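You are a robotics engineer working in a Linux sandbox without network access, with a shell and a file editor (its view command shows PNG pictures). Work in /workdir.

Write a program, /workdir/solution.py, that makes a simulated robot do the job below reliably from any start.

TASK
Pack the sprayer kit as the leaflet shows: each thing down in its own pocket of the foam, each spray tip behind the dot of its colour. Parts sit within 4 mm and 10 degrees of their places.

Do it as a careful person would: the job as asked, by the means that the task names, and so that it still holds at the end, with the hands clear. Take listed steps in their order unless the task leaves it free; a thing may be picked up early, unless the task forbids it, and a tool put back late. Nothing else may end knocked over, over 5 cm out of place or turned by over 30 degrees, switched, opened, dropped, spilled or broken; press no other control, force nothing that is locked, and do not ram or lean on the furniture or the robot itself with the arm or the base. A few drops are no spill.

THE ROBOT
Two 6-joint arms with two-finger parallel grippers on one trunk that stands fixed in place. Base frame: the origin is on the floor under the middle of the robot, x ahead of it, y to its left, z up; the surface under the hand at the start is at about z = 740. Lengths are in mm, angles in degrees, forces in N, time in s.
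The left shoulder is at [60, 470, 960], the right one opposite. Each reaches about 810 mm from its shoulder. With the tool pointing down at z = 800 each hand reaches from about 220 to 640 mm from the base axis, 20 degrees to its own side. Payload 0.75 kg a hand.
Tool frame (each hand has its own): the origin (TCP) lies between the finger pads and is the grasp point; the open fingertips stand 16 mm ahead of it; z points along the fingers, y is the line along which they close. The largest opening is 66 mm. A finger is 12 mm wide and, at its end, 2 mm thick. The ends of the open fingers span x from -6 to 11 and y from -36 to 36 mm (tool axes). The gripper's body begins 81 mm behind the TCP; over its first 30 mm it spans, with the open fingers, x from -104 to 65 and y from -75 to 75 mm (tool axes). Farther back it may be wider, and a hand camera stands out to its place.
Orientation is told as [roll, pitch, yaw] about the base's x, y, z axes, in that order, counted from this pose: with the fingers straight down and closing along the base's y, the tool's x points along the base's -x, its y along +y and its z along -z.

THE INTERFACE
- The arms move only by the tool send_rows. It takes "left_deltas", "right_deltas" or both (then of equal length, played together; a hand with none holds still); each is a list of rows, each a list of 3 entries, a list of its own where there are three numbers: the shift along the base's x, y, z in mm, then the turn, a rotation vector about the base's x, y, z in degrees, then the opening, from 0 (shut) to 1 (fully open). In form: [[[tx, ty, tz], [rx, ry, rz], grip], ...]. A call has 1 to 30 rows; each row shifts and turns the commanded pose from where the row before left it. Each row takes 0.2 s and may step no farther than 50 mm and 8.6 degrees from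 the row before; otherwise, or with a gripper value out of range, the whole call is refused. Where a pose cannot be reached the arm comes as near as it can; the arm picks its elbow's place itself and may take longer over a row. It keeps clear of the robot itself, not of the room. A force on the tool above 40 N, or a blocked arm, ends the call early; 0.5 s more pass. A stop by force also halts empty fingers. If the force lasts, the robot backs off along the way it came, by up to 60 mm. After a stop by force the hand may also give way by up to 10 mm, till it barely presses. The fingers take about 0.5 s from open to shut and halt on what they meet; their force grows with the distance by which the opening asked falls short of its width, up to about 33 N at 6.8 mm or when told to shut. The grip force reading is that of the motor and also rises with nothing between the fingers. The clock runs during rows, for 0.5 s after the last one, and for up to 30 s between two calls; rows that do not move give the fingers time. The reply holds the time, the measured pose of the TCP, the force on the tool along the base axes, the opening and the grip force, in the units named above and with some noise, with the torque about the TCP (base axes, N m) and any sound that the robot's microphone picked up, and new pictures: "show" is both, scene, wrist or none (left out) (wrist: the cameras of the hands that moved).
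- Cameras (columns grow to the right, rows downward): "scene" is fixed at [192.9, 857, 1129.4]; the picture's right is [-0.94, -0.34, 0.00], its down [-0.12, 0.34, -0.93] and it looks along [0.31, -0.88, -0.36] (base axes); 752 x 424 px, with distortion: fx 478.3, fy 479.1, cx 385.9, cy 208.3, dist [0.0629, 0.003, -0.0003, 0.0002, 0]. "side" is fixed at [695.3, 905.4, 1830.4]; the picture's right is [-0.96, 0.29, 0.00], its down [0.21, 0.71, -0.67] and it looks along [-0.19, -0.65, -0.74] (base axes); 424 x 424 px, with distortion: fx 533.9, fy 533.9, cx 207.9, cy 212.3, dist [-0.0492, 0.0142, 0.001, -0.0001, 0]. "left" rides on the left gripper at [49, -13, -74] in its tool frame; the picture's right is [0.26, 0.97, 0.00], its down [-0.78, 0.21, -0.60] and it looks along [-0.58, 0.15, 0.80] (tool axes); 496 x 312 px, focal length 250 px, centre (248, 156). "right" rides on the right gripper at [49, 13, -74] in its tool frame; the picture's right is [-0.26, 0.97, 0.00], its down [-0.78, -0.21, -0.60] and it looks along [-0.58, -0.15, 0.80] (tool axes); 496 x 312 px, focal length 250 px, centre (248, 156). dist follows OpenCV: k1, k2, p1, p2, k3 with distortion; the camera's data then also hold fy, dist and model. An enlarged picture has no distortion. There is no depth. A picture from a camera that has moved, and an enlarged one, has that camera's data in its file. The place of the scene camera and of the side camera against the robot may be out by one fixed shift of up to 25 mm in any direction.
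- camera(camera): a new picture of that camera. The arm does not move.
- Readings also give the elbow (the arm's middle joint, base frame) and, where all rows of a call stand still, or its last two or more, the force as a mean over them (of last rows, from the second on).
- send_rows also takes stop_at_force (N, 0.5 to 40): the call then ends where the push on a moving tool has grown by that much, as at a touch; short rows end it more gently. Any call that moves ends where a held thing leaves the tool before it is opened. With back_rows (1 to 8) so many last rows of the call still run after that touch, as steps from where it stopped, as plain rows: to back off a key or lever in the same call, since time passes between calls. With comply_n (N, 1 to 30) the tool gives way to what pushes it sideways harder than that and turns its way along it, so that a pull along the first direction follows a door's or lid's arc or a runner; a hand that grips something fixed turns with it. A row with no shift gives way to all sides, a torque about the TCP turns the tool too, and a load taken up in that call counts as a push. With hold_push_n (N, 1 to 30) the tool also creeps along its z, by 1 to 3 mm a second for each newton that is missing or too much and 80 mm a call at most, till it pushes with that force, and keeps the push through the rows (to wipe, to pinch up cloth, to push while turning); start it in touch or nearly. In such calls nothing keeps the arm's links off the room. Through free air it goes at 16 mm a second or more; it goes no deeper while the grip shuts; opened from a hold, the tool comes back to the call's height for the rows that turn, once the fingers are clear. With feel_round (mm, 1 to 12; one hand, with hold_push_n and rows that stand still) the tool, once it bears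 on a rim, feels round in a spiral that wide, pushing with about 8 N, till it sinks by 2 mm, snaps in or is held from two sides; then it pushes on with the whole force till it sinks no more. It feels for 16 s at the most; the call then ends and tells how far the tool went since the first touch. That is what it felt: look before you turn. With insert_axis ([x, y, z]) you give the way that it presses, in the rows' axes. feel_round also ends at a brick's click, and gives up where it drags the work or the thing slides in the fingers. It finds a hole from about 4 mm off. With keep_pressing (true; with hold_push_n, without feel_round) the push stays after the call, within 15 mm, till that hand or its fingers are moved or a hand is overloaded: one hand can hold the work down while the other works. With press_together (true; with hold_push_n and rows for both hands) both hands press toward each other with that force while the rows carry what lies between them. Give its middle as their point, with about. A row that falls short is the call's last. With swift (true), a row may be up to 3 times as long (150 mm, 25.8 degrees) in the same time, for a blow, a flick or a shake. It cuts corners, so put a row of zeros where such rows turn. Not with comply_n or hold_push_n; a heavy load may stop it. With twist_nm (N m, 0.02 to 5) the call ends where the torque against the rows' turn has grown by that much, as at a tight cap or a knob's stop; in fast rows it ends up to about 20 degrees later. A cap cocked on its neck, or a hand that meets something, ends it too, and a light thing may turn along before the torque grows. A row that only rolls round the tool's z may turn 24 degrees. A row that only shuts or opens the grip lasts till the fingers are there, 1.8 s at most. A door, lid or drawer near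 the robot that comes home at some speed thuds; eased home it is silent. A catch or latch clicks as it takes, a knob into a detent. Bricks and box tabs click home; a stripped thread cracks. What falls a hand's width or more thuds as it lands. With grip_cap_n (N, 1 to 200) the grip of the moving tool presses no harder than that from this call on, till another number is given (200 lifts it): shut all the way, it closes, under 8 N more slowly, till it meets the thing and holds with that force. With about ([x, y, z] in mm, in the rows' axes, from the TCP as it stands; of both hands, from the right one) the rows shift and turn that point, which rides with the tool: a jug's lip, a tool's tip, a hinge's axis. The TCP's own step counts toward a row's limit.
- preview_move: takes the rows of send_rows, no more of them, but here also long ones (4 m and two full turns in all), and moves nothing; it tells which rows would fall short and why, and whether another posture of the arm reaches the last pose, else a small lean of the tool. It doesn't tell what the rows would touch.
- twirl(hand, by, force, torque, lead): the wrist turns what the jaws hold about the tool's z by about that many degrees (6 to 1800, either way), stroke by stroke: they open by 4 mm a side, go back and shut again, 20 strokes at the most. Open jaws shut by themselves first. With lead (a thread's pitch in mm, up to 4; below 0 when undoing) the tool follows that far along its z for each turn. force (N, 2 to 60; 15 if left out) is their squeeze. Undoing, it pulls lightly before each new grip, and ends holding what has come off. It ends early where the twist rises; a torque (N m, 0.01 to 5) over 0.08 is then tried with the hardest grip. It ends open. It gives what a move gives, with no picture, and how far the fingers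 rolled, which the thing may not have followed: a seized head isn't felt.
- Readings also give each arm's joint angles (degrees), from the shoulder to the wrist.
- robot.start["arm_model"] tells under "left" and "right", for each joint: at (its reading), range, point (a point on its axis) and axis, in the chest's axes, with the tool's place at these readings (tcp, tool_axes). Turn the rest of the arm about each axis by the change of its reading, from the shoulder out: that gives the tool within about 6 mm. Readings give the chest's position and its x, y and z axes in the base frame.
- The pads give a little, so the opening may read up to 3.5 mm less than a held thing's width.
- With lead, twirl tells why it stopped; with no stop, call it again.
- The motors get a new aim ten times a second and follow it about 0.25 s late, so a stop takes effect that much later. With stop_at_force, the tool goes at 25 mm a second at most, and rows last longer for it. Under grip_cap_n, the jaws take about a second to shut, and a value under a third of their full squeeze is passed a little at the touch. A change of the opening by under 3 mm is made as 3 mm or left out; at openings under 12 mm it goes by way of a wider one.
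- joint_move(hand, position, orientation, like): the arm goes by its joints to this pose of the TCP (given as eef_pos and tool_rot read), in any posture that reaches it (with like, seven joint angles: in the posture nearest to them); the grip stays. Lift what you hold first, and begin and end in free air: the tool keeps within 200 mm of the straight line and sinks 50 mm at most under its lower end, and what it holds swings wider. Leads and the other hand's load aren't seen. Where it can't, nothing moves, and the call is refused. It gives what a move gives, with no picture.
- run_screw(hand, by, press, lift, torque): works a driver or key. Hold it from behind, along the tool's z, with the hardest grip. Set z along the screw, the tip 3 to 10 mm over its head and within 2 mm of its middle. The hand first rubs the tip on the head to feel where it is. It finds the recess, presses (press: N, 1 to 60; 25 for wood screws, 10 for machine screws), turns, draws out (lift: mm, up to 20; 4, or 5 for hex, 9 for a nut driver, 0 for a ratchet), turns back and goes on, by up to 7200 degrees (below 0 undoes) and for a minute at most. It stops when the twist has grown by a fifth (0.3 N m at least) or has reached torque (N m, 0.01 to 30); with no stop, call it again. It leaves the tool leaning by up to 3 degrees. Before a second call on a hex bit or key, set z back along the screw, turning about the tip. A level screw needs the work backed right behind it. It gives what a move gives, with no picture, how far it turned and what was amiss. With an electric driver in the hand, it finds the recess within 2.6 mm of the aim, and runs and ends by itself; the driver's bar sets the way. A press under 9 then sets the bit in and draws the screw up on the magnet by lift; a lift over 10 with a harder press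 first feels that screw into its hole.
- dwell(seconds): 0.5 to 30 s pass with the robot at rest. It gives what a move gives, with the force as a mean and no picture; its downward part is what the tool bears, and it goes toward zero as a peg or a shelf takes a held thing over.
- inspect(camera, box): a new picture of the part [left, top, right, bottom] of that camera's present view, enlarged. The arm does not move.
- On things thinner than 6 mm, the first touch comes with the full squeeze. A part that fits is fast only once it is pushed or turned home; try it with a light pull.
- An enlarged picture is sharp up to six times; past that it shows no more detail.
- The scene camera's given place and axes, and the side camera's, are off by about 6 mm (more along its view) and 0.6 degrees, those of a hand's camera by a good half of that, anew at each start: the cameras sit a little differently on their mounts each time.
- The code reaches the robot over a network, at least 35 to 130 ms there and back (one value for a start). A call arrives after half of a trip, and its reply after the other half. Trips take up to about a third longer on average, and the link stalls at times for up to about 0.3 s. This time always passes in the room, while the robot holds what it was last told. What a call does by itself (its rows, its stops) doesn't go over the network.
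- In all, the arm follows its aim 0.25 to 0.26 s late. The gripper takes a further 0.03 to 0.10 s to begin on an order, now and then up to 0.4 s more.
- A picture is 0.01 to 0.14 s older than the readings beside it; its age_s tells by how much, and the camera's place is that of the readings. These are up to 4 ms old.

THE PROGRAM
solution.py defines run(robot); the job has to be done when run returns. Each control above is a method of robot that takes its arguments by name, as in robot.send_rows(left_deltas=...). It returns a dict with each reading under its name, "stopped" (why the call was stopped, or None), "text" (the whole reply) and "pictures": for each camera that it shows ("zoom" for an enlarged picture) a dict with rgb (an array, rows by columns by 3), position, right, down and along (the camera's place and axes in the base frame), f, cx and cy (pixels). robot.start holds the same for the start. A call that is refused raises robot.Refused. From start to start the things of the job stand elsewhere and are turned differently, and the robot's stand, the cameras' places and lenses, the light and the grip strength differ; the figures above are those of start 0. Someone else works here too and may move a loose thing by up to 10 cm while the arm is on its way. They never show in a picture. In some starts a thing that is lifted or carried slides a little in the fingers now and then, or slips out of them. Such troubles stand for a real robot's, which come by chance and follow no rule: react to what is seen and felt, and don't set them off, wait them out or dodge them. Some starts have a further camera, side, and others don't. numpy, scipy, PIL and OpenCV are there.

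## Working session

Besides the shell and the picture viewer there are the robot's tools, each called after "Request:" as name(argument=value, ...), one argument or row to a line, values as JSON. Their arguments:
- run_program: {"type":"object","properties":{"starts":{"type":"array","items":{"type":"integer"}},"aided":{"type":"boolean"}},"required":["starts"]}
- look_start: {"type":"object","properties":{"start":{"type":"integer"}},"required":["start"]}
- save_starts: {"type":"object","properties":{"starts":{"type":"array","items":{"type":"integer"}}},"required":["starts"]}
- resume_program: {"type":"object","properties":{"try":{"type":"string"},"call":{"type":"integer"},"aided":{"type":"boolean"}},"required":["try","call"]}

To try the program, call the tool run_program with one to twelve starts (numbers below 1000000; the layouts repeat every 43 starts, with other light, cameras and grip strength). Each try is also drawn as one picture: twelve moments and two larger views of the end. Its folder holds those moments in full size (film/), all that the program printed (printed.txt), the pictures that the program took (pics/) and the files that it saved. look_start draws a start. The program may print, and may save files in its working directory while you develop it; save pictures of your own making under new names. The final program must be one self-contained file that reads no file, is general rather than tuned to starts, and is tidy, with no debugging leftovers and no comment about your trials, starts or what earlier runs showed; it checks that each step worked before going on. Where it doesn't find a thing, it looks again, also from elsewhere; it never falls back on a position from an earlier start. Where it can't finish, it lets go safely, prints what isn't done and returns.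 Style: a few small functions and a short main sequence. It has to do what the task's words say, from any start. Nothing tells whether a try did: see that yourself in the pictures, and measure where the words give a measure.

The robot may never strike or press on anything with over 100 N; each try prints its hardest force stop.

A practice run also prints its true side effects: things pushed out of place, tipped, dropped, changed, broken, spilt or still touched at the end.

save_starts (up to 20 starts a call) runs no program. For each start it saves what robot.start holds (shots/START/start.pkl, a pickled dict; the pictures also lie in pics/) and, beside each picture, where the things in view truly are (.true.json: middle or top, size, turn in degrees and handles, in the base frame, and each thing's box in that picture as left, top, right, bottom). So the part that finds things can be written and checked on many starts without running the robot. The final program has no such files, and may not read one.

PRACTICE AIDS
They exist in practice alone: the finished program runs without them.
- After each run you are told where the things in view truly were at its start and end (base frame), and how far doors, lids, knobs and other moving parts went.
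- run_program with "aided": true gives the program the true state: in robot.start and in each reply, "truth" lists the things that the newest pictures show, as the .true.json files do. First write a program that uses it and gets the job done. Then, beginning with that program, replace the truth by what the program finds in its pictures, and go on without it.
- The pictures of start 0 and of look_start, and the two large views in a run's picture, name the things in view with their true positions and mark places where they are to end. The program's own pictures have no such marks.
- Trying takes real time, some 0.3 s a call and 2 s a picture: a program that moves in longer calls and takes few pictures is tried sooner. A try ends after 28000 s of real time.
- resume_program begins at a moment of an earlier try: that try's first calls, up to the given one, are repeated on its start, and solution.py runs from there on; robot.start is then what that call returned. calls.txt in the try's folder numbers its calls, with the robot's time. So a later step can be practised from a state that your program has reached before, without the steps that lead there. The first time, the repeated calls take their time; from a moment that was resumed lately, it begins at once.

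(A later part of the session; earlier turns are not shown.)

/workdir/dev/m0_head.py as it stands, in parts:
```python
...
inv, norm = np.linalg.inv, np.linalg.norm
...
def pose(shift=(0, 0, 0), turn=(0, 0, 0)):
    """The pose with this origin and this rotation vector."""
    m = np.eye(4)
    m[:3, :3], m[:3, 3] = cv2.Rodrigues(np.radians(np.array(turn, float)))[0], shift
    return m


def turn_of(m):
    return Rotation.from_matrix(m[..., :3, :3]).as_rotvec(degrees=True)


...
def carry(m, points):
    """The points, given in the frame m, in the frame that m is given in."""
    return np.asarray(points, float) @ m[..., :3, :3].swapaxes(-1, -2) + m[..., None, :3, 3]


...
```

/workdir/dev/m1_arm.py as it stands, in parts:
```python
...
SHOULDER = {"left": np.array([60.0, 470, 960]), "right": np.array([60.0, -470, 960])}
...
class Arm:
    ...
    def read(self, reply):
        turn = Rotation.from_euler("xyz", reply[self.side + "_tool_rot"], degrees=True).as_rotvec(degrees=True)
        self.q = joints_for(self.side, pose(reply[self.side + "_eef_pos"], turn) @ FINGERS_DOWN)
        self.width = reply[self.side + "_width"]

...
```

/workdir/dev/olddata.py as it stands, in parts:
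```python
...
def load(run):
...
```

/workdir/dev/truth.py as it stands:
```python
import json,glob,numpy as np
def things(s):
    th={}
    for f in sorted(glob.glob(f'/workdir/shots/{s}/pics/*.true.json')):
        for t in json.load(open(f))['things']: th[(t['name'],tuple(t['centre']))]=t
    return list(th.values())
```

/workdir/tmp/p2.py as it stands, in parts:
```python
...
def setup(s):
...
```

```bash
cd /workdir && ls runs runs/023_start7 | head -80; grep -E "FEEL|short|sag" runs/023_start{7,10}/say.txt | head -100
```

```text
runs:
002_start1
003_start0
004_start2
005_start1
005_start2
005_start5
006_start3
007_start0
008_start0
009_start0
010_start0
011_start0
012_start0
013_start0
014_start0
014_start7
015_start0
016_start0
017_start0
018_start0
019_start16
019_start3
019_start4
019_start5
019_start8
020_start13
020_start15
020_start2
020_start5
020_start7
020_start8
021_start7
022_start1
022_start10
022_start12
022_start5
022_start6
022_start9
023_start10
023_start7

runs/023_start7:
calls.txt
film
film.png
log.pkl
pics
printed.txt
say.txt
solution.py
runs/023_start7/say.txt:  short 18.9
runs/023_start7/say.txt:  sag [ 0.  -1.8 -1.8 -0.1  0.8  0. ]
runs/023_start7/say.txt:  sag [ 0.  -0.3 -0.1  0.1  0.1  0. ]
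runs/023_start7/say.txt:  short -0.4
runs/023_start7/say.txt:  sag [-0.  -2.4  0.1  0.3 -0.3 -0.1]
runs/023_start7/say.txt:  sag [ 0.1 -0.3  0.  -0.1 -0.   0.1]
runs/023_start7/say.txt:  short 17.0
runs/023_start7/say.txt:  sag [-0.  -1.9 -0.2  0.2 -0.3 -0.1]
runs/023_start7/say.txt:  sag [-0.  -0.3 -0.2  0.2  0.1  0. ]
runs/023_start7/say.txt:FEEL cable hank 8.0 [-3.4  0.9 -6.8] [ 1.6 -2.3 -1. ] stopped in row 3 (left hand): it sank and bears again, or is held from two sides; the commanded pose is now the measured one 445.7 0]] | stopped in row 3 (left hand): it sank and bears again, or is held from two sides; the commanded pose is now the measured one
runs/023_start7/say.txt:  short -1.0
runs/023_start7/say.txt:  sag [ 0.  -0.2 -3.4  0.2  2.7 -0.4]
runs/023_start7/say.txt:  sag [ 0.  -0.2 -0.  -0.2 -0.1  0. ]
runs/023_start7/say.txt:FEEL battery 9.0 [-2.4  1.  -7.6] [ 2.3  6.5 -5.9] None 505.3 002, 1.0]]
runs/023_start7/say.txt:FEEL battery 9.0 [-1.2 -1.1 -8.5] [-1.1 -4.3 -5.8] stopped in row 3 (right hand): it sank and bears again, or is held from two sides; the commanded pose is now the measured one 532.9 0]] | stops so far: 1, the hardest at 40 N | stopped in row 3 (right hand): it sank and bears again, or is held from two sides; the commanded pose is now the measured one
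runs/023_start7/say.txt:  short 3.8
runs/023_start7/say.txt:  sag [-0.3 -1.3  1.3  0.  -2.  -0.3]
runs/023_start7/say.txt:  sag [ 0.  -0.4 -0.2  0.   0.1 -0. ]
runs/023_start7/say.txt:FEEL battery 9.0 [-0.3 -3.4 -9.7] [-0.7 -0.1 -3.4] None 595.1 0.0, 1.0]] | stops so far: 1, the hardest at 40 N
runs/023_start7/say.txt:  short 1.3
runs/023_start7/say.txt:  sag [-0.1 -1.1 -3.8  0.2  2.8 -0.5]
runs/023_start7/say.txt:  sag [-0.  -0.3  0.1  0.1 -0.4 -0.1]
runs/023_start7/say.txt:FEEL brush 6.9999999999972715 [-2.9  0.7 -7.9] [ 0.6 -1.3 -3.3] stopped in row 3 (left hand): it sank and bears again, or is held from two sides; the commanded pose is now the measured one 649.9 0]] | stops so far: 1, the hardest at 40 N | stopped in row 3 (left hand): it sank and bears again, or is held from two sides; the commanded pose is now the measured one
runs/023_start7/say.txt:  short 1.2
runs/023_start7/say.txt:  sag [ 0.2 -0.2 -2.2 -0.5  2.2 -0. ]
runs/023_start7/say.txt:  sag [-0.  -0.2 -0.   0.1  0.  -0.1]
runs/023_start7/say.txt:FEEL adaptor 19.999999999997158 [ -3.5  -1.3 -28.5] [  0.5   9.7 -20.9] None 715.1 001, 1.0]] | stops so far: 1, the hardest at 40 N
runs/023_start7/say.txt:  short 5.0
runs/023_start7/say.txt:  sag [ 2.   0.2 -6.2 -5.6  2.7  6.8]
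runs/023_start7/say.txt:  sag [ 0.1 -0.2 -0.  -0.  -0.1  0.1]
runs/023_start7/say.txt:FEEL cup 20.0 [  1.1  -0.  -19.5] [  2.7   1.4 -11.1] stopped in row 3 (right hand): it sank and bears again, or is held from two sides; the commanded pose is now the measured one 773.3 0]] | stops so far: 1, the hardest at 40 N | stopped in row 3 (right hand): it sank and bears again, or is held from two sides; the commanded pose is now the measured one
runs/023_start7/say.txt:  short 8.1
runs/023_start7/say.txt:  sag [ 0.  -0.1 -3.1  0.1  2.6 -0.1]
runs/023_start7/say.txt:  sag [ 0.  -0.4  0.2 -0.  -0.2  0.2]
runs/023_start7/say.txt:  short 13.6
runs/023_start7/say.txt:  sag [-0.1 -1.9 -1.   0.   0.2 -0.1]
runs/023_start7/say.txt:  sag [ 0.  -0.2 -0.1  0.   0.   0. ]
runs/023_start7/say.txt:FEEL grey tip 12.5 [  1.1   0.7 -17. ] [-0.2  1.3 -2.9] None 1007.2 01, 0.0001, 1.0]] | stops so far: 1, the hardest at 40 N
runs/023_start7/say.txt:  short 0.9
runs/023_start7/say.txt:  sag [ 0.2 -1.7 -3.6  0.1  3.   0.2]
runs/023_start7/say.txt:  sag [-0.  -0.2  0.1 -0.  -0.1 -0. ]
runs/023_start7/say.txt:FEEL green tip 12.5 [ -1.6  -0.2 -12.4] [-0.7  0.8 -0.6] stopped in row 3 (right hand): it sank and bears again, or is held from two sides; the commanded pose is now the measured one 1051.5 0.0, 1.0]] | stops so far: 1, the hardest at 40 N | stopped in row 3 (right hand): it sank and bears again, or is held from two sides; the commanded pose is now the measured one
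runs/023_start7/say.txt:  short -1.4
runs/023_start7/say.txt:  sag [-0.2 -0.5 -2.1  0.   1.4 -0.2]
runs/023_start7/say.txt:  sag [ 0.  -0.3  0.  -0.  -0.  -0.1]
runs/023_start7/say.txt:FEEL red tip 12.5 [ -1.1  -4.  -14.1] [ 2.4  1.4 -2.1] stopped in row 3 (right hand): it sank and bears again, or is held from two sides; the commanded pose is now the measured one 1095.2 0.0, 1.0]] | stops so far: 1, the hardest at 40 N | stopped in row 3 (right hand): it sank and bears again, or is held from two sides; the commanded pose is now the measured one
runs/023_start7/say.txt:  short 0.1
runs/023_start7/say.txt:  sag [ 0.1 -0.4 -3.3 -0.1  2.4  0.4]
runs/023_start7/say.txt:  sag [ 0.  -0.2 -0.2 -0.   0.1  0. ]
runs/023_start7/say.txt:FEEL filter 13.0 [  1.4  -1.6 -19.9] [-0.7 -6.3 -6.9] stopped in row 3 (right hand): it sank and bears again, or is held from two sides; the commanded pose is now the measured one 1136.5 0.0, 1.0]] | stops so far: 1, the hardest at 40 N | stopped in row 3 (right hand): it sank and bears again, or is held from two sides; the commanded pose is now the measured one
runs/023_start7/say.txt:  short 4.9
runs/023_start7/say.txt:  sag [-0.1 -2.8  1.   0.  -0.6 -0.2]
runs/023_start7/say.txt:  sag [ 0.  -0.3  0.1 -0.  -0.1  0. ]
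runs/023_start7/say.txt:  short 4.3
runs/023_start7/say.txt:  sag [ 0.  -1.5 -0.7  0.   0.2  0.1]
runs/023_start7/say.txt:  sag [-0.  -0.1  0.   0.1 -0.1  0. ]
runs/023_start10/say.txt:  short 18.6
runs/023_start10/say.txt:  sag [ 0.  -1.9 -1.2  0.3  0.8 -0.1]
runs/023_start10/say.txt:  sag [-0.  -0.4  0.1  0.  -0.3 -0.1]
runs/023_start10/say.txt:FEEL bottle 21.999999999994202 [  2.1  -2.9 -24.8] [-1.3 -0.4 -0.1] stopped in row 3 (left hand): it sank and bears again, or is held from two sides; the commanded pose is now the measured one 336.1 0]] | stopped in row 3 (left hand): it sank and bears again, or is held from two sides; the commanded pose is now the measured one
runs/023_start10/say.txt:  short -1.9
runs/023_start10/say.txt:  sag [ 0.1 -2.2 -9.2 -0.8  8.9  1.8]
runs/023_start10/say.txt:  sag [-0.  -0.4  0.2  0.2 -0.1 -0. ]
runs/023_start10/say.txt:FEEL bottle 0 [ 1.8 -1.9 -0.5] [-7.8 -6.7  2.1] None 390.9 0.0, 1.0]]
runs/023_start10/say.txt:  short -4.1
runs/023_start10/say.txt:  sag [-1.6 -0.7 -8.1  0.   6.7 -0.7]
runs/023_start10/say.txt:  sag [ 0.  -0.3  0.   0.  -0.2  0. ]
runs/023_start10/say.txt:  short 0.1
runs/023_start10/say.txt:  sag [-0.1 -2.2 -0.3  0.3 -0.2 -0.2]
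runs/023_start10/say.txt:  sag [-0.  -0.4  0.1 -0.1 -0.1 -0. ]
runs/023_start10/say.txt:  short 2.6
runs/023_start10/say.txt:  sag [-0.2 -1.9 -1.5 -0.1  0.6  0. ]
runs/023_start10/say.txt:  sag [ 0.1 -0.2 -0.  -0.1  0.  -0. ]
runs/023_start10/say.txt:FEEL brush 6.9999999999972715 [-2.8  2.5 -6.3] [ 1.4 -2.4 -0.6] stopped in row 3 (left hand): it sank and bears again, or is held from two sides; the commanded pose is now the measured one 1390.5 0]] | stopped in row 3 (left hand): it sank and bears again, or is held from two sides; the commanded pose is now the measured one
runs/023_start10/say.txt:  short -1.4
runs/023_start10/say.txt:  sag [ 0.   0.1 -2.3 -0.   1.4  0.2]
runs/023_start10/say.txt:  sag [ 0.  -0.1 -0.   0.   0.   0. ]
runs/023_start10/say.txt:FEEL adaptor 19.999999999997158 [ -5.3  -1.2 -27.2] [ -3.6   2.1 -16. ] None 1451.8 01, 0.0002, 1.0]]
runs/023_start10/say.txt:  short 13.4
runs/023_start10/say.txt:  sag [ 1.5 -1.3 -4.8 -1.3  5.   1. ]
runs/023_start10/say.txt:  sag [-0.  -0.1 -0.1  0.   0.1 -0. ]
runs/023_start10/say.txt:  short -1.6
runs/023_start10/say.txt:  sag [ 0.  -1.7 -0.4  0.3 -0.3  0.1]
runs/023_start10/say.txt:  sag [ 0.  -0.2 -0.   0.   0.   0.1]
runs/023_start10/say.txt:  short -1.9
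runs/023_start10/say.txt:  sag [ 0.  -2.  -0.5  0.1 -0.3  0. ]
runs/023_start10/say.txt:  sag [ 0.  -0.3  0.   0.1  0.  -0.1]
runs/023_start10/say.txt:FEEL grey tip 12.5 [ -2.   -3.3 -13.8] [ 0.8  1.4 -2.3] stopped in row 3 (right hand): it sank and bears again, or is held from two sides; the commanded pose is now the measured one 1592.5 0.0, 1.0]] | stopped in row 3 (right hand): it sank and bears again, or is held from two sides; the commanded pose is now the measured one
runs/023_start10/say.txt:  short 0.3
runs/023_start10/say.txt:  sag [ 0.1 -0.6 -2.2  0.1  2.5 -0.1]
runs/023_start10/say.txt:  sag [ 0.1 -0.1  0.  -0.1  0.   0.1]
runs/023_start10/say.txt:FEEL green tip 12.5 [ -2.5  -0.8 -12. ] [ 0.6  2.7 -0.3] stopped in row 3 (right hand): it sank and bears again, or is held from two sides; the commanded pose is now the measured one 1638.3 0]] | stopped in row 3 (right hand): it sank and bears again, or is held from two sides; the commanded pose is now the measured one
runs/023_start10/say.txt:  short -1.7
runs/023_start10/say.txt:  sag [-0.  -0.6 -2.3  0.1  2.6 -0.1]
runs/023_start10/say.txt:  sag [ 0.  -0.2  0.1  0.  -0.2  0. ]
runs/023_start10/say.txt:FEEL red tip 12.5 [  1.1   1.4 -12.4] [-0.9 -1.1 -0.5] stopped in row 3 (right hand): it sank and bears again, or is held from two sides; the commanded pose is now the measured one 1679.3 0.0, 1.0]] | stopped in row 3 (right hand): it sank and bears again, or is held from two sides; the commanded pose is now the measured one
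runs/023_start10/say.txt:  short -1.5
runs/023_start10/say.txt:  sag [-0.  -1.7 -0.1  0.1  2.  -0. ]
runs/023_start10/say.txt:  sag [ 0.  -0.2  0.   0.  -0.1 -0.1]
runs/023_start10/say.txt:FEEL filter 13.0 [  2.4  -0.1 -16.1] [  7.5 -10.2 -14.1] None 1728.5 0.0, 1.0]]
```

View /workdir/runs/023_start10/film.png

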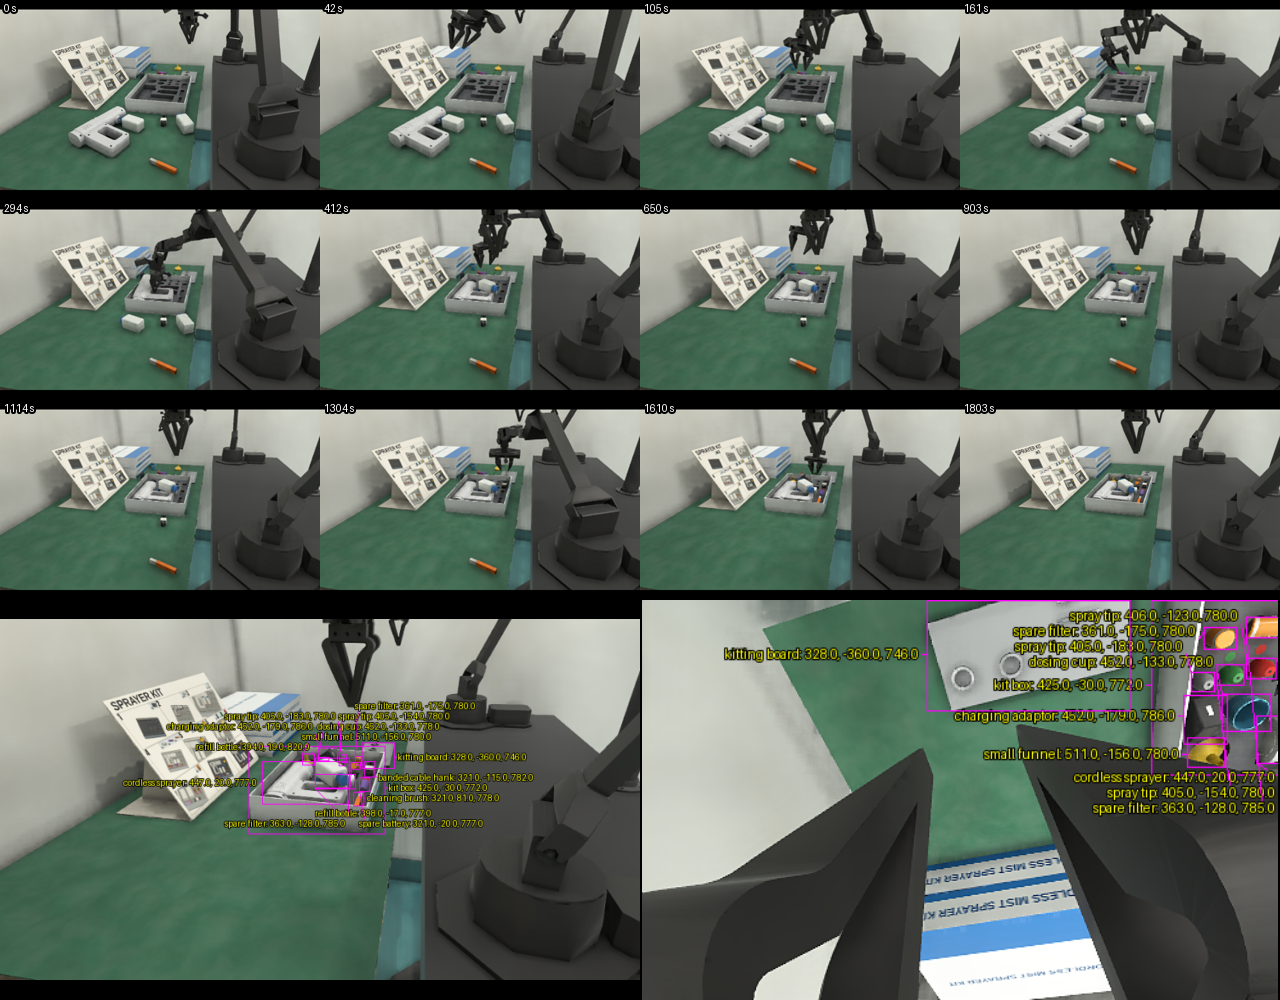

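```bash
cd /workdir && cat runs/023_start10/printed.txt | head -60; cat runs/022_start5/say.txt | cut -c1-260 | head -120
```

```text
23 rms 0.81 box [418.2 -26.3] -88.94294521931064
TROUBLE the bottle is not where it was
TROUBLE the bottle is nowhere to be seen
TROUBLE the bottle is nowhere to be seen
TROUBLE the bottle is nowhere to be seen
TROUBLE the bottle is not where it was
TROUBLE the bottle is nowhere to be seen
TROUBLE the bottle is nowhere to be seen
TROUBLE the bottle is nowhere to be seen
TROUBLE the bottle is nowhere to be seen
cpu 112 s, 955 calls
sprayer left cost 14 total 14 pitch 35
  close q 0.80 n 227 [-0.6  0.9  2.5 -0.2 -0.3 -0.2]
  close q 0.76 n 174 [ 0.1 -0.5 -0.1  0.1  0.   0. ]
  grip 14.4/14.3 q 0.63 n 67 [-2.3 -0.8  0.1 -0.2  0.2 -0.2] [-0.4 -0.5 -0.1]
  held q 0.49 n 52 | q 0.61 n 66 [-3.1  0.   1.4  0.   0.3 -0.6]
  held q 0.50 n 53 | q 0.59 n 68 [-2.8 -0.3  3.  -0.4  1.7  0.3]
  box  q 0.60 n 81 [-0.3  0.1 -0.1 -0.   0.1 -0.1]
  held q 0.54 n 58 | q 0.70 n 78 [-2.2  0.4  2.1  0.1  1.7 -1.3]
  box  q 1.00 n 59 [ 0.1  0.3  0.2 -0.   0.1  0.1]
     (-1.2 -0.5 -7.2|0)(-0.8 -0.3 -5.4|0)(-0.6 0.2 -5.5|2)(0.0 -0.5 -2.4|1)(0.3 -0.0 -2.0|3)(0.5 0.5 -1.9|5)(0.4 0.6 -2.0|7) [ 0.5  0.3 -0.3]
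  held q 0.69 n 77 | q 0.70 n 78 [ 0.   0.1  0.1  0.1  0.1 -0.2]
  box  q 1.00 n 67 [ 0.5  0.1  0.4 -0.1  0.   0. ]
     (0.5 0.1 -13.3|0)(0.4 0.3 -13.5|2)(-0.8 1.9 -14.5|5)(-0.8 2.3 -11.9|5)(-1.1 1.3 -9.4|4)(-0.7 -0.2 -5.2|2)(-0.5 -1.0 -2.3|1)(-0.4 -1.1 -2.2|3)(-0.7 -1.0 -2.3|5) [ 0.8  0.7 -0. ]
  held q 0.70 n 78 | q 0.67 n 75 [ 0.2  0.1 -0.3  0.1  0.  -0.1]
  box  q 1.00 n 63 [-0.3  0.  -0.1 -0.   0.  -0.1]
     (1.0 -0.8 -7.4|0)(0.7 -0.3 -7.3|2)(0.7 -0.4 -7.1|4)(0.9 -0.9 -5.0|4)(0.6 -0.5 -5.2|6)(-0.6 1.4 -2.2|5)(-0.7 1.6 -1.7|6)(0.0 0.1 3.4|3) [-0.2  0.   0.3]
     (0.2 -0.0 -20.0|0)(0.2 -0.0 -19.7|2)(0.3 -0.4 -17.0|1)(0.2 -0.4 -16.8|3)(0.1 -0.1 -15.7|4)(-0.4 0.1 -13.0|3)(-0.2 -0.1 -11.6|4)(0.1 -0.3 -8.5|2)(-0.4 0.2 -8.5|4)(-0.4 -0.3 -6.1|4)(-0.5 -0.5 -4.5|4)(-0.6 -0.2 -4.3|6)(-0.5 0.3 -2.9|7)(-0.6 0.6 -2.6|9)(-0.9 
  tries 3 short 1.0
  box  q 0.67 n 141 [ 0.4 -0.4  0.1  0.2  0.1 -0. ]
  after q 0.80 n 108 q 0.84 n 113 [ 1.5 -0.9  0.2 -0.1 -0.2  0.1]
bottle left cost 0 total 40 pitch 0
  close q 1.00 n 142 [ 0.8  0.3  0.3  0.4  0.8 -0. ]
  close q 1.00 n 141 [-0.  -0.1 -0.2  0.3  0.2  0.1]
  grip 42.9/44.2 q 1.00 n 88 [-0.4 -0.6  0.2 -0.1 -0.2 -0.1] [-0.5 -1.3  0.5]
  held q 1.00 n 88 | q 1.00 n 89 [ 0.1 -0.1 -0.2 -0.3 -0.1  0. ]
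  held q 0.98 n 86 | q 0.98 n 87 [ 0.1 -0.  -0.1 -0.2 -0.1  0. ]
  box  q 0.91 n 124 [ 0.3 -0.3  0.1 -0.1  0.   0.2]
  held q 1.00 n 88 | q 1.00 n 89 [ 0.1 -0.  -0.1 -0.3 -0.1  0.1]
  box  q 0.78 n 35 [ 0.9 -4.9  2.8  0.6  0.  -0. ]
     (-0.4 -0.1 -9.2|0)(-0.4 0.8 -8.7|2)(-0.1 0.1 -6.5|1)(-0.1 0.1 -5.3|2)(0.2 -0.2 -3.8|3)(0.6 -0.7 -2.0|3)(0.6 -0.7 -2.0|5)(0.5 -0.6 -2.0|7) [0.5 0.2 0.4]
  held q 0.99 n 87 | q 1.00 n 88 [-0.1 -0.1 -0.2 -0.3  0.9  0.1]
  box  q 0.82 n 37 [-0.9  4.7 -0.1  0.2  0.1  0.3]
     (1.5 1.4 -15.8|0)(-0.7 1.8 -14.4|1)(-0.9 1.9 -12.9|1)(-0.7 1.6 -11.1|1)(0.1 -0.2 -8.2|0)(0.1 0.1 -7.1|1)(0.3 -0.6 -4.4|1)(0.2 -0.5 -4.3|2)(0.1 -0.2 -4.2|4)(0.0 -0.1 -4.1|6) [0.7 0.5 0.3]
  held q 1.00 n 88 | q 1.00 n 88 [-0.2 -0.1 -0.2 -0.4  1.1  0.1]
  box  q 0.81 n 39 [-2.6 -3.8  2.   0.3  0.1 -0.1]
     (0.1 1.1 -11.3|0)(0.4 0.4 -10.3|1)(0.2 0.8 -10.3|3)(0.0 0.9 -9.5|4)(-0.3 1.3 -9.4|6)(0.3 0.3 -7.2|6) [ 0.5  0.3 -0.2]
  held q 0.99 n 87 | q 1.00 n 89 [-0.1 -0.1 -0.2 -0.3  1.1  0.1]
  box  q 0.68 n 32 [-1.7  0.5  1.9  0.1  0.1 -0. ]
     (0.9 0.5 -14.3|0)(-0.1 0.6 -13.0|1)(-0.7 0.1 -11.5|1)(-0.6 0.1 -9.3|1)(-1.0 0.6 -7.0|1)(-0.8 0.6 -5.3|1)(-0.8 -0.0 -2.8|0)(-0.6 -0.2 -2.1|2)(-0.8 -0.0 -2.0|4)(-0.8 0.1 -1.9|6) [ 0.5  0.4 -0.3]
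  held q 0.99 n 87 | q 1.00 n 89 [-0.1 -0.1 -0.2 -0.4  1.   0.1]
  box  q 0.72 n 33 [-0.7  0.7  1.4 -0.   0.  -0.2]
     (0.3 2.4 -15.6|0)(-0.7 1.4 -13.7|0)(-0.5 -0.3 -10.4|0)(-0.3 -0.0 -8.9|0)(-0.2 -0.7 -6.3|0)(-0.0 -1.3 -2.9|0)(-0.1 -1.3 -2.4|1)(-0.2 -1.2 -2.4|3)(-0.2 -0.9 -2.3|5) [ 0.2  0.2 -0.2]
  held q 1.00 n 88 | q 1.00 n 88 [-0.1 -0.1 -0.2 -0.4  0.8  0.1]
  box  q 0.82 n 31 [-0.5  0.7  1.   0.   0.  -0. ]
     (-0.5 -0.3 -11.8|0)(-0.6 -0.2 -10.8|1)(-0.9 1.1 -10.3|3)(-1.0 2.4 -9.8|4)(-0.0 3.7 -8.9|5)(0.9 2.0 -6.4|5)(1.0 1.2 -4.8|5)(0.4 0.4 -3.1|5) [0.7 0.1 0.3]
  held q 1.00 n 88 | q 1.00 n 88 [-0.1 -0.1 -0.2 -0.4  0.8  0.1]
  box  q 0.75 n 36 [-0.4 -0.   0.8  0.  -0.  -0. ]
     (-0.1 0.2 -12.9|0)(-0.2 0.5 -12.0|1)(-0.0 0.1 -9.9|1)(0.3 -0.5 -7.3|0)(0.3 -0.6 -4.7|0)(0.4 -0.9 -2.8|0)(0.3 -0.8 -2.8|2)(0.3 -0.8 -2.8|4)(0.2 -0.7 -2.8|6) [-0.  -0.   0.2]
  held q 1.00 n 88 | q 1.00 n 88 [-0.1 -0.1 -0.2 -0.5  0.7  0.1]
  box  q 0.77 n 36 [-0.2  0.   0.7  0.   0.   0.1]
     (0.3 -0.3 -9.3|0)(0.0 -0.0 -9.4|2)(-0.1 -0.0 -8.5|3)(-1.0 0.4 -8.4|5) [0.7 0.1 0.2]
     (0.2 -4.0 -5.4|0)(0.3 -3.9 -5.5|2)(-0.5 -2.5 -6.6|5)(0.0 -0.8 -7.1|8) [1.4 0.4 0.3]
  tries 8 short 7.6
  box  q 0.87 n 68 [ 3.3  3.  -1.5 -0.  -0.1 -0.2]
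  after q 0.70 n 99 q 1.00 n 141 [-2.3  0.1  1.6 -0.3  0.9 -0.2]
bottle right cost 0 total 0 pitch 5
  close q 1.00 n 140 [ 0.3 -3.8  1.  -0.5  0.7 -0.6]
  close q 1.00 n 138 [ 0.2  0.4 -0.1 -0.1  0.3 -0. ]
  grip 42.9/44.2 q 1.00 n 87 [-0.4  0.7  0.2  0.1 -0.3 -0.1] [-1.1  0.9  0.5]
  held q 0.94 n 82 | q 0.94 n 80 [ 0.2 -0.  -0.1 -0.5 -0.1  0. ]
  held q 0.77 n 67 | q 0.78 n 67 [ 0.2 -0.  -0.1 -0.2 -0.2  0. ]
  box  q 0.94 n 211 [ 2.4 -1.4  0.4  0.1 -0.   0.1]
  held q 0.91 n 79 | q 0.91 n 77 [ 0.2  0.  -0.1 -0.6  0.   0.1]
  box  q 0.83 n 124 [ 0.1 -0.2  0.2  0.1  0.   0. ]
     (-0.9 -1.1 -9.8|0)(0.4 0.2 -5.4|0)(0.4 0.1 -3.4|0)(0.4 0.2 -2.9|1)(0.3 -0.2 -1.8|2)(0.1 -0.3 -0.1|3) [-0.1 -0.2 -0. ]
     (0.1 -0.3 -18.6|0)(-0.2 -0.4 -16.0|0)(-0.3 -1.0 -15.4|1)(-0.4 -0.3 -12.6|1)(-0.4 -0.3 -10.6|1)(0.5 0.6 -8.2|0)(0.9 0.9 -5.5|0)(1.1 1.1 -3.7|0)(1.2 1.0 -0.8|0) [ 0.1 -0.5 -0. ]
  tries 1 short 0.8
  box  q 0.77 n 238 [-0.1 -0.2 -0.1  0.1 -0.1 -0. ]
  after q 0.72 n 77 q 1.00 n 109 [-1.4 -1.1 -0.5 -0.1  1.4 -0. ]
bottle left cost 0 total 40 pitch 0
  close q 1.00 n 142 [-0.5  0.1  0.3  0.4 -0.6  0. ]
  close q 1.00 n 140 [-0.2 -0.2 -0.   0.2 -0.3  0.2]
  grip 42.9/44.2 q 1.00 n 92 [-0.1 -0.3  0.2 -0.2  0.2 -0.1] [-0.2 -0.3  1.2]
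  held q 0.99 n 91 | q 0.99 n 91 [ 0.2 -0.  -0.2 -0.2 -0.2 -0. ]
  held q 1.00 n 92 | q 1.00 n 92 [ 0.2 -0.1 -0.2 -0.2 -0.2 -0. ]
  box  q 0.95 n 246 [-0.3 -0.2 -0.2  0.  -0.1 -0.2]
  held q 1.00 n 92 | q 1.00 n 92 [ 0.2 -0.1 -0.2 -0.3 -0.1  0. ]
  box  q 0.73 n 16 [-0.9 -0.3  0.1  0.1  0.   0. ]
     (-0.3 -2.0 -11.4|0)(0.6 -2.0 -8.4|0)(0.8 -1.8 -5.8|0)(0.3 -0.8 -4.0|0)(0.2 -0.6 -3.7|2)(-0.8 1.2 -3.6|4)(-0.9 1.4 -3.6|6) [-0.4 -0.1 -0. ]
  held q 1.00 n 92 | q 1.00 n 92 [ 0.1 -0.1 -0.2 -0.3  0.4  0. ]
  box  q 1.00 n 44 [ 0.3  0.2  0.2  0.1  0.  -0. ]
     (-0.2 -0.3 -14.2|0)(-0.0 0.3 -12.7|0)(0.1 0.2 -10.4|0)(-0.1 0.7 -7.9|0)(-0.8 1.7 -7.7|2)(-0.5 1.3 -6.2|2)(-0.3 1.2 -5.4|4)(-0.1 1.2 -4.0|4)(-0.2 1.4 -3.6|6) [1.  0.3 0.1]
  held q 0.82 n 75 | q 1.00 n 91 [-0.2 -0.  -0.3 -0.   1.8 -0.1]
  box  q 1.00 n 37 [-0.1 -0.2  0.1  0.1  0.  -0. ]
     (-0.4 1.7 -9.6|0)(-0.6 2.1 -9.3|2)(-0.5 2.0 -8.1|2)(0.2 0.1 -5.4|2)(0.4 -0.4 -4.6|3)(0.3 -0.4 -4.6|5)(0.3 -0.3 -4.6|7) [0.6 0.3 0.2]
  held q 1.00 n 91 | q 1.00 n 91 [-0.  -0.  -0.   0.   0.1 -0. ]
  box  q 0.98 n 41 [-0.6 -0.   0.1  0.4  0.1 -0. ]
     (-0.3 -0.0 -14.4|0)(-0.4 0.2 -13.3|1)(-0.5 0.1 -11.7|1)(-0.1 -0.2 -7.2|0)(-0.4 0.1 -6.7|1)(-0.2 -0.5 -4.8|2)(-0.2 -0.6 -4.7|3)(-0.3 -0.5 -4.7|5)(-0.4 0.1 -3.6|6) [ 0.7  0.3 -0. ]
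  held q 0.88 n 80 | q 1.00 n 98 [-0.1  0.  -0.2  0.6  1.5 -0.2]
  box  q 0.83 n 40 [ 1.3  0.5 -0.7  0.1 -0.1 -0.1]
     (-1.0 1.5 -14.4|0)(-1.5 2.5 -14.4|2)(-2.0 3.5 -13.9|4)(-0.8 0.8 -9.7|1)(-1.0 1.8 -9.4|3)(0.1 -0.8 -5.7|1)(0.3 -1.0 -5.4|3)(-0.3 -0.2 -4.8|4)(-0.3 -0.2 -4.8|6) [ 1.2  0.3 -0.1]
  held q 0.87 n 79 | q 1.00 n 97 [-0.1  0.  -0.2  0.6  1.7 -0.2]
  box  q 1.00 n 44 [-0.2 -0.6 -0.2  0.2  0.1  0.1]
     (-0.9 -0.7 -12.7|0)(-0.5 -0.6 -9.9|0)(0.2 -1.0 -7.3|0)(0.6 -0.8 -7.1|2)(0.9 -1.7 -4.6|1)(0.8 -1.4 -4.5|3)(0.5 -0.6 -4.8|6) [0.1 0.1 0.2]
  held q 0.86 n 78 | q 1.00 n 97 [-0.1 -0.  -0.2  0.6  1.7 -0.2]
  box  q 1.00 n 54 [ 1.2  0.4 -0.9  0.1 -0.  -0.1]
     (-0.6 0.8 -15.8|0)(0.2 0.3 -13.1|0)(0.1 -0.1 -10.9|0)(0.2 -0.3 -8.5|0)(0.4 -0.2 -7.0|0)(0.2 -0.1 -5.1|1)(0.2 -0.1 -5.1|3)(0.1 0.1 -5.1|5)(0.0 0.3 -5.0|6) [0.6 0.3 0.3]
  held q 0.88 n 80 | q 1.00 n 98 [-0.1 -0.  -0.2  0.6  1.6 -0.2]
  box  q 0.82 n 31 [-1.  -0.2 -0.3  0.1  0.   0.1]
     (-0.5 1.1 -13.0|0)(-0.5 1.1 -12.4|1)(0.0 -0.1 -9.7|1)(0.1 -0.3 -8.5|1)(0.5 -1.1 -5.0|0)(0.4 -0.8 -4.7|2)(0.3 -0.7 -4.7|4)(0.1 -0.6 -4.5|6) [ 0.1  0.1 -0.3]
     (1.1 -2.0 -1.4|0)(0.6 -0.6 -1.4|2)(-0.2 -0.0 -0.8|3) [0.3 0.2 0.1]
  tries 8 short 0.8
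  box  q 1.00 n 224 [ 0.4 -0.7 -0.3  0.   0.1  0.1]
  after q 1.00 n 140 q 1.00 n 139 [ 1.1  0.9  0.4  1.2  0.2 -0. ]
bottle right cost 0 total 0 pitch 0
  close q 1.00 n 142 [ 0.2  0.9  0.6  1.   0.3 -0.3]
  close q 1.00 n 141 [ 0.2  0.3 -0.1  0.1 -0.2 -0. ]
  grip 42.9/44.2 q 0.99 n 93 [-0.   0.   0.1 -0.1  0.   0.2] [ 0.3  0.1 -1.3]
  held q 1.00 n 94 | q 1.00 n 94 [ 0.1  0.  -0.1  0.3 -0.2  0. ]
  held q 0.89 n 84 | q 0.89 n 85 [ 0.  -0.2 -0.  -0.2 -0.   0.2]
  box  q 0.90 n 150 [ 1.4  0.4 -1.5  0.4 -0.  -0. ]
  held q 0.99 n 93 | q 0.99 n 92 [ 0.1  0.1 -0.1  0.2 -0.  -0. ]
  box  q 0.80 n 130 [-1.7 -1.5 -1.   0.2 -0.3  0.2]
     (1.7 1.6 -9.7|0)(2.8 2.1 -4.5|0)(2.5 2.2 -2.2|0)(0.8 0.9 -0.1|0) [ 0.5 -0.4  0.2]
     (0.8 0.9 -18.6|0)(0.5 0.4 -16.8|0)(0.1 -0.2 -16.0|1)(-0.9 -0.9 -14.4|2)(-1.2 -1.1 -12.4|2)(-0.8 -1.9 -11.7|3)(-1.1 -1.9 -9.7|3)(-0.6 -1.4 -7.8|3)(-0.7 -1.2 -6.7|4)(-0.6 -0.9 -4.9|4)(0.9 0.4 -1.9|3)(0.6 0.4 -0.9|4) [0. 0. 0.]
  tries 1 short 0.9
  box  q 0.81 n 252 [-0.7 -0.2 -0.2  0.   0.  -0.1]
  after q 0.77 n 85 q 1.00 n 109 [-1.1 -0.8 -0.6 -0.2  1.6 -0.2]
cable hank left cost 0 total 41 pitch 0
  close q 0.93 n 149 [-0.1  0.6  1.5 -0.8 -0.  -0.3]
```

```bash
cd /workdir && cat > tmp/p3.py <<'EOF'
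exec(open('/workdir/tmp/p2.py').read().split("if __name__")[0])
for s in range(20):
    b=setup(s)
    o=[]
    for p in b.parts:
        at=b.box.pose@p.seat; c=carry(at,[p.middle])[0]
        d=[norm((c-S)[:2]) for S in SHOULDER.values()]
        o.append('%s %.0f'%(p.name.split()[-1][:3],min(d)))
    print(s,b.box.pose[:2,3].round(),round(turn_of(b.box.pose)[2]),' '.join(o))
EOF
python3 tmp/p3.py; python3 tmp/p2.py 0 1 2 3 4 5 6 7 8 9 2>&1 & python3 tmp/p2.py 10 11 12 13 14 15 16 17 18 19; wait
```

```text
0 [547. -60.] -93 spr 688 bot 625 bot 582 han 503 bat 572 bru 569 ada 570 cup 596 fun 634 tip 528 tip 544 tip 562 fil 521 fil 496
1 [423.  24.] -90 spr 553 bot 548 bot 556 han 485 bat 509 bru 425 ada 522 cup 555 fun 583 tip 484 tip 506 tip 528 fil 492 fil 461
2 [ 396. -131.] -88 spr 529 bot 466 bot 423 han 344 bat 415 bru 501 ada 416 cup 440 fun 480 tip 372 tip 387 tip 404 fil 362 fil 339
3 [407. -79.] -85 spr 574 bot 512 bot 468 han 390 bat 460 bru 506 ada 459 cup 484 fun 523 tip 416 tip 432 tip 449 fil 407 fil 383
4 [487. -28.] 2 spr 597 bot 587 bot 634 han 619 bat 542 bru 464 ada 739 cup 703 fun 683 tip 723 tip 698 tip 674 fil 658 fil 691
5 [483. -81.] -89 spr 625 bot 562 bot 521 han 441 bat 508 bru 545 ada 514 cup 538 fun 578 tip 470 tip 486 tip 502 fil 460 fil 437
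6 [454.   9.] -87 spr 583 bot 580 bot 565 han 488 bat 543 bru 457 ada 543 cup 572 fun 606 tip 503 tip 521 tip 541 fil 502 fil 474
7 [482.   4.] -94 spr 613 bot 600 bot 578 han 505 bat 553 bru 478 ada 546 cup 579 fun 607 tip 508 tip 529 tip 551 fil 514 fil 484
8 [389.  19.] 82 spr 534 bot 586 bot 545 han 584 bat 635 bru 554 ada 440 cup 467 fun 408 tip 476 tip 492 tip 509 fil 539 fil 518
9 [445.  -2.] -89 spr 586 bot 583 bot 550 han 475 bat 544 bru 459 ada 525 cup 555 fun 587 tip 485 tip 504 tip 525 fil 486 fil 458
10 [425. -27.] -89 spr 591 bot 566 bot 518 han 443 bat 520 bru 468 ada 494 cup 524 fun 556 tip 453 tip 473 tip 493 fil 454 fil 426
11 [511.  13.] -92 spr 627 bot 614 bot 605 han 530 bat 565 bru 492 ada 580 cup 610 fun 642 tip 540 tip 560 tip 580 fil 541 fil 513
12 [406. -39.] -97 spr 595 bot 549 bot 496 han 428 bat 514 bru 465 ada 453 cup 488 fun 512 tip 417 tip 441 tip 465 fil 431 fil 397
13 [542.  -7.] -91 spr 662 bot 650 bot 614 han 536 bat 602 bru 528 ada 597 cup 625 fun 660 tip 555 tip 573 tip 592 fil 551 fil 525
14 [ 412. -122.] -92 spr 547 bot 485 bot 440 han 363 bat 438 bru 526 ada 424 cup 451 fun 488 tip 382 tip 399 tip 417 fil 377 fil 351
15 [547.  33.] 89 spr 648 bot 683 bot 645 han 689 bat 740 bru 706 ada 544 cup 568 fun 507 tip 581 tip 596 tip 612 fil 644 fil 625
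16 [619. -82.] -87 spr 727 bot 664 bot 631 han 548 bat 600 bru 635 ada 642 cup 660 fun 706 tip 597 tip 608 tip 620 fil 575 fil 559
17 [457. -88.] -81 spr 599 bot 536 bot 500 han 418 bat 476 bru 542 ada 508 cup 527 fun 572 tip 463 tip 474 tip 487 fil 443 fil 425
18 [ 392. -147.] -89 spr 515 bot 452 bot 409 han 330 bat 401 bru 487 ada 403 cup 426 fun 467 tip 359 tip 373 tip 390 fil 348 fil 325
19 [496.  19.] -89 spr 609 bot 600 bot 600 han 523 bat 556 bru 477 ada 578 cup 607 fun 641 tip 538 tip 556 tip 576 fil 537 fil 509
10 bottl:l1/5 @59 r0/0  cpu 4
0 spray:l23/40  bottl:l0/0 @0 r2/25  bottl:l0/0 @0 r0/10  hank:l0/0 @0 r1/5  batte:r98/0  cpu 6
11 bottl:l0/0 @0 r1/20  cpu 4
1 batte:FAIL cpu 4
12 bottl:l0/10 @59 r0/0  cpu 4
2 spray:l27/30  bottl:l1/15 @37 r0/0  hank:l0/5 @0 r2/10  cpu 5
13 bottl:l0/0 @0 l4/35  bottl:l0/0 @0 r1/20  hank:l0/0 @0 r0/5  cpu 6
3 bottl:l1/20 @59 r0/0  filte:r42/50  cpu 4
14 bottl:l0/0 @0 r1/15  hank:l0/0 @0 r1/0  cpu 5
4 bottl:l0/5 @0 r4/30  bottl:l0/0 @0 r6/30  hank:l3/30 @59 r3/20  brush:l3/35 @59 r1/10  adapt:r0/0 @0 r0/0 @0 r0/0 @0  funne:r1/15 @59 l3/35  cpu 10
5 bottl:l0/0 @0 r0/5  bottl:l0/0 @0 r0/0  hank:l0/0 @0 r1/0  cpu 6
6  cpu 3
7  cpu 3
15 spray:l2/0 @-3 l231/50 @34 r20/45  bottl:l0/0 @0 l15/45  hank:l0/0 @0 l0/0 @0 l0/0 @0  batte:r1/15 @0 r0/0 @0 r0/0 @0  brush:l0/0 @0 l0/0 @0 l0/0 @0  adapt:r1/20 @0 l1/0  cup:r0/5 @0 l0/5  funne:r2/30 @0 l0/0  tip:r0/10 @0 l1/15  tip:r0/5 @0 l0/10  tip:r0/0 @0 l1/15  filte:r38/50 @0 l2/25  filte:r1/20 @0 l1/20  cpu 19
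8 batte:r222/50 @59 r2/25  brush:l1/15 @59 r0/10  tip:r0/0 @37 l0/5  filte:r149/50 @59 l0/5  cpu 8
9  cpu 3
16 spray:l2/15 @-3 l18/50 @34 r16/45 @34  bottl:l1/20 @0 r3/35  bottl:l0/0 @0 r1/20  hank:l0/10 @0 r1/5  cpu 9
17 spray:l4/15 @34 r2/15  bottl:l0/0 @0 r0/0  bottl:l0/0 @0 r0/0  hank:l0/5 @0 r1/5  cpu 8
18 spray:l4/20 @34 r2/0  bottl:l0/0 @0 r0/10  bottl:l0/0 @0 r0/10  hank:l0/5 @0 r1/5  cpu 7
19  cpu 3
```

```bash
cd /workdir && python3 - <<'EOF'
import sys; sys.path.insert(0,'dev')
import cv2, numpy as np, glob, pickle
from truth import things
ims=[]
for s in (4,15,16,0,8,13):
    f=glob.glob(f'shots/{s}/pics/*scene.png')[0]
    im=cv2.imread(f); im=cv2.resize(im,(640,360)); cv2.putText(im,str(s),(5,20),0,0.7,(0,0,255),2); ims.append(im)
cv2.imwrite('tmp/m.png',np.vstack([np.hstack(ims[i:i+2]) for i in range(0,6,2)]))
for s in (4,15,16):
    print(s,[(t['name'].split()[-1],[round(x) for x in t['centre'][:2]]) for t in things(s)])
st=pickle.load(open('shots/0/start.pkl','rb'))
print([ (j['range']) for j in st['arm_model']['left']['joints']] if 'joints' in st['arm_model']['left'] else st['arm_model']['left'])
EOF
```

```text
4 [('box', [487, -28]), ('sprayer', [582, 291]), ('bottle', [565, 196]), ('bottle', [365, 237]), ('brush', [455, 333]), ('battery', [527, -237]), ('hank', [351, 366]), ('funnel', [576, -369]), ('cup', [612, -604]), ('adaptor', [484, -416]), ('tip', [474, -484]), ('tip', [658, -512]), ('tip', [611, -254]), ('filter', [412, -511]), ('filter', [296, -349]), ('board', [378, -410])]
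15 [('box', [547, 33]), ('sprayer', [609, 362]), ('bottle', [580, 279]), ('bottle', [378, 315]), ('brush', [451, 426]), ('battery', [657, -450]), ('hank', [456, 287]), ('funnel', [686, -241]), ('cup', [572, -425]), ('adaptor', [613, -207]), ('tip', [628, -321]), ('tip', [624, -380]), ('tip', [554, -281]), ('filter', [437, -178]), ('filter', [680, -336]), ('board', [440, -315])]
16 [('box', [619, -82]), ('sprayer', [661, 301]), ('bottle', [616, 245]), ('bottle', [418, 65]), ('brush', [443, 195]), ('battery', [507, -368]), ('hank', [510, 232]), ('funnel', [576, -421]), ('cup', [588, -531]), ('adaptor', [672, -469]), ('tip', [587, -366]), ('tip', [641, -517]), ('tip', [589, -299]), ('filter', [691, -366]), ('filter', [411, -457]), ('board', [478, -410])]
{'at': [60.91, 21.66, 0.0, 54.98, 0.04, 104.02, 60.79], 'range': [[-175.0, 175.0], [-104.0, 70.0], [0.0, 0.0], [2.0, 178.0], [-175.0, 175.0], [-105.0, 126.0], [-175.0, 175.0]], 'point': [[60.0, 470.0, -48.1], [60.0, 470.0, 0.0], [60.0, 470.0, 0.0], [140.7, 324.9, 256.8], [235.4, 154.8, 303.0], [282.7, 69.8, 326.1], [282.0, 70.8, 221.4]], 'axis': [[0.0, 0.0, -1.0], [0.8739, 0.4862, 0.0], [0.0, 0.0, 0.0], [0.8739, 0.4862, 0.0], [-0.473, 0.8502, -0.2309], [0.874, 0.486, -0.0007], [0.0063, -0.0099, 0.9999]], 'slides': [False, False, False, False, False, False, False], 'tcp': [281.5, 71.8, 126.4], 'tool_axes': [[-1.0, 0.0014, 0.0055], [0.0015, 1.0, 0.0099], [-0.0055, 0.0099, -0.9999]]}
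```

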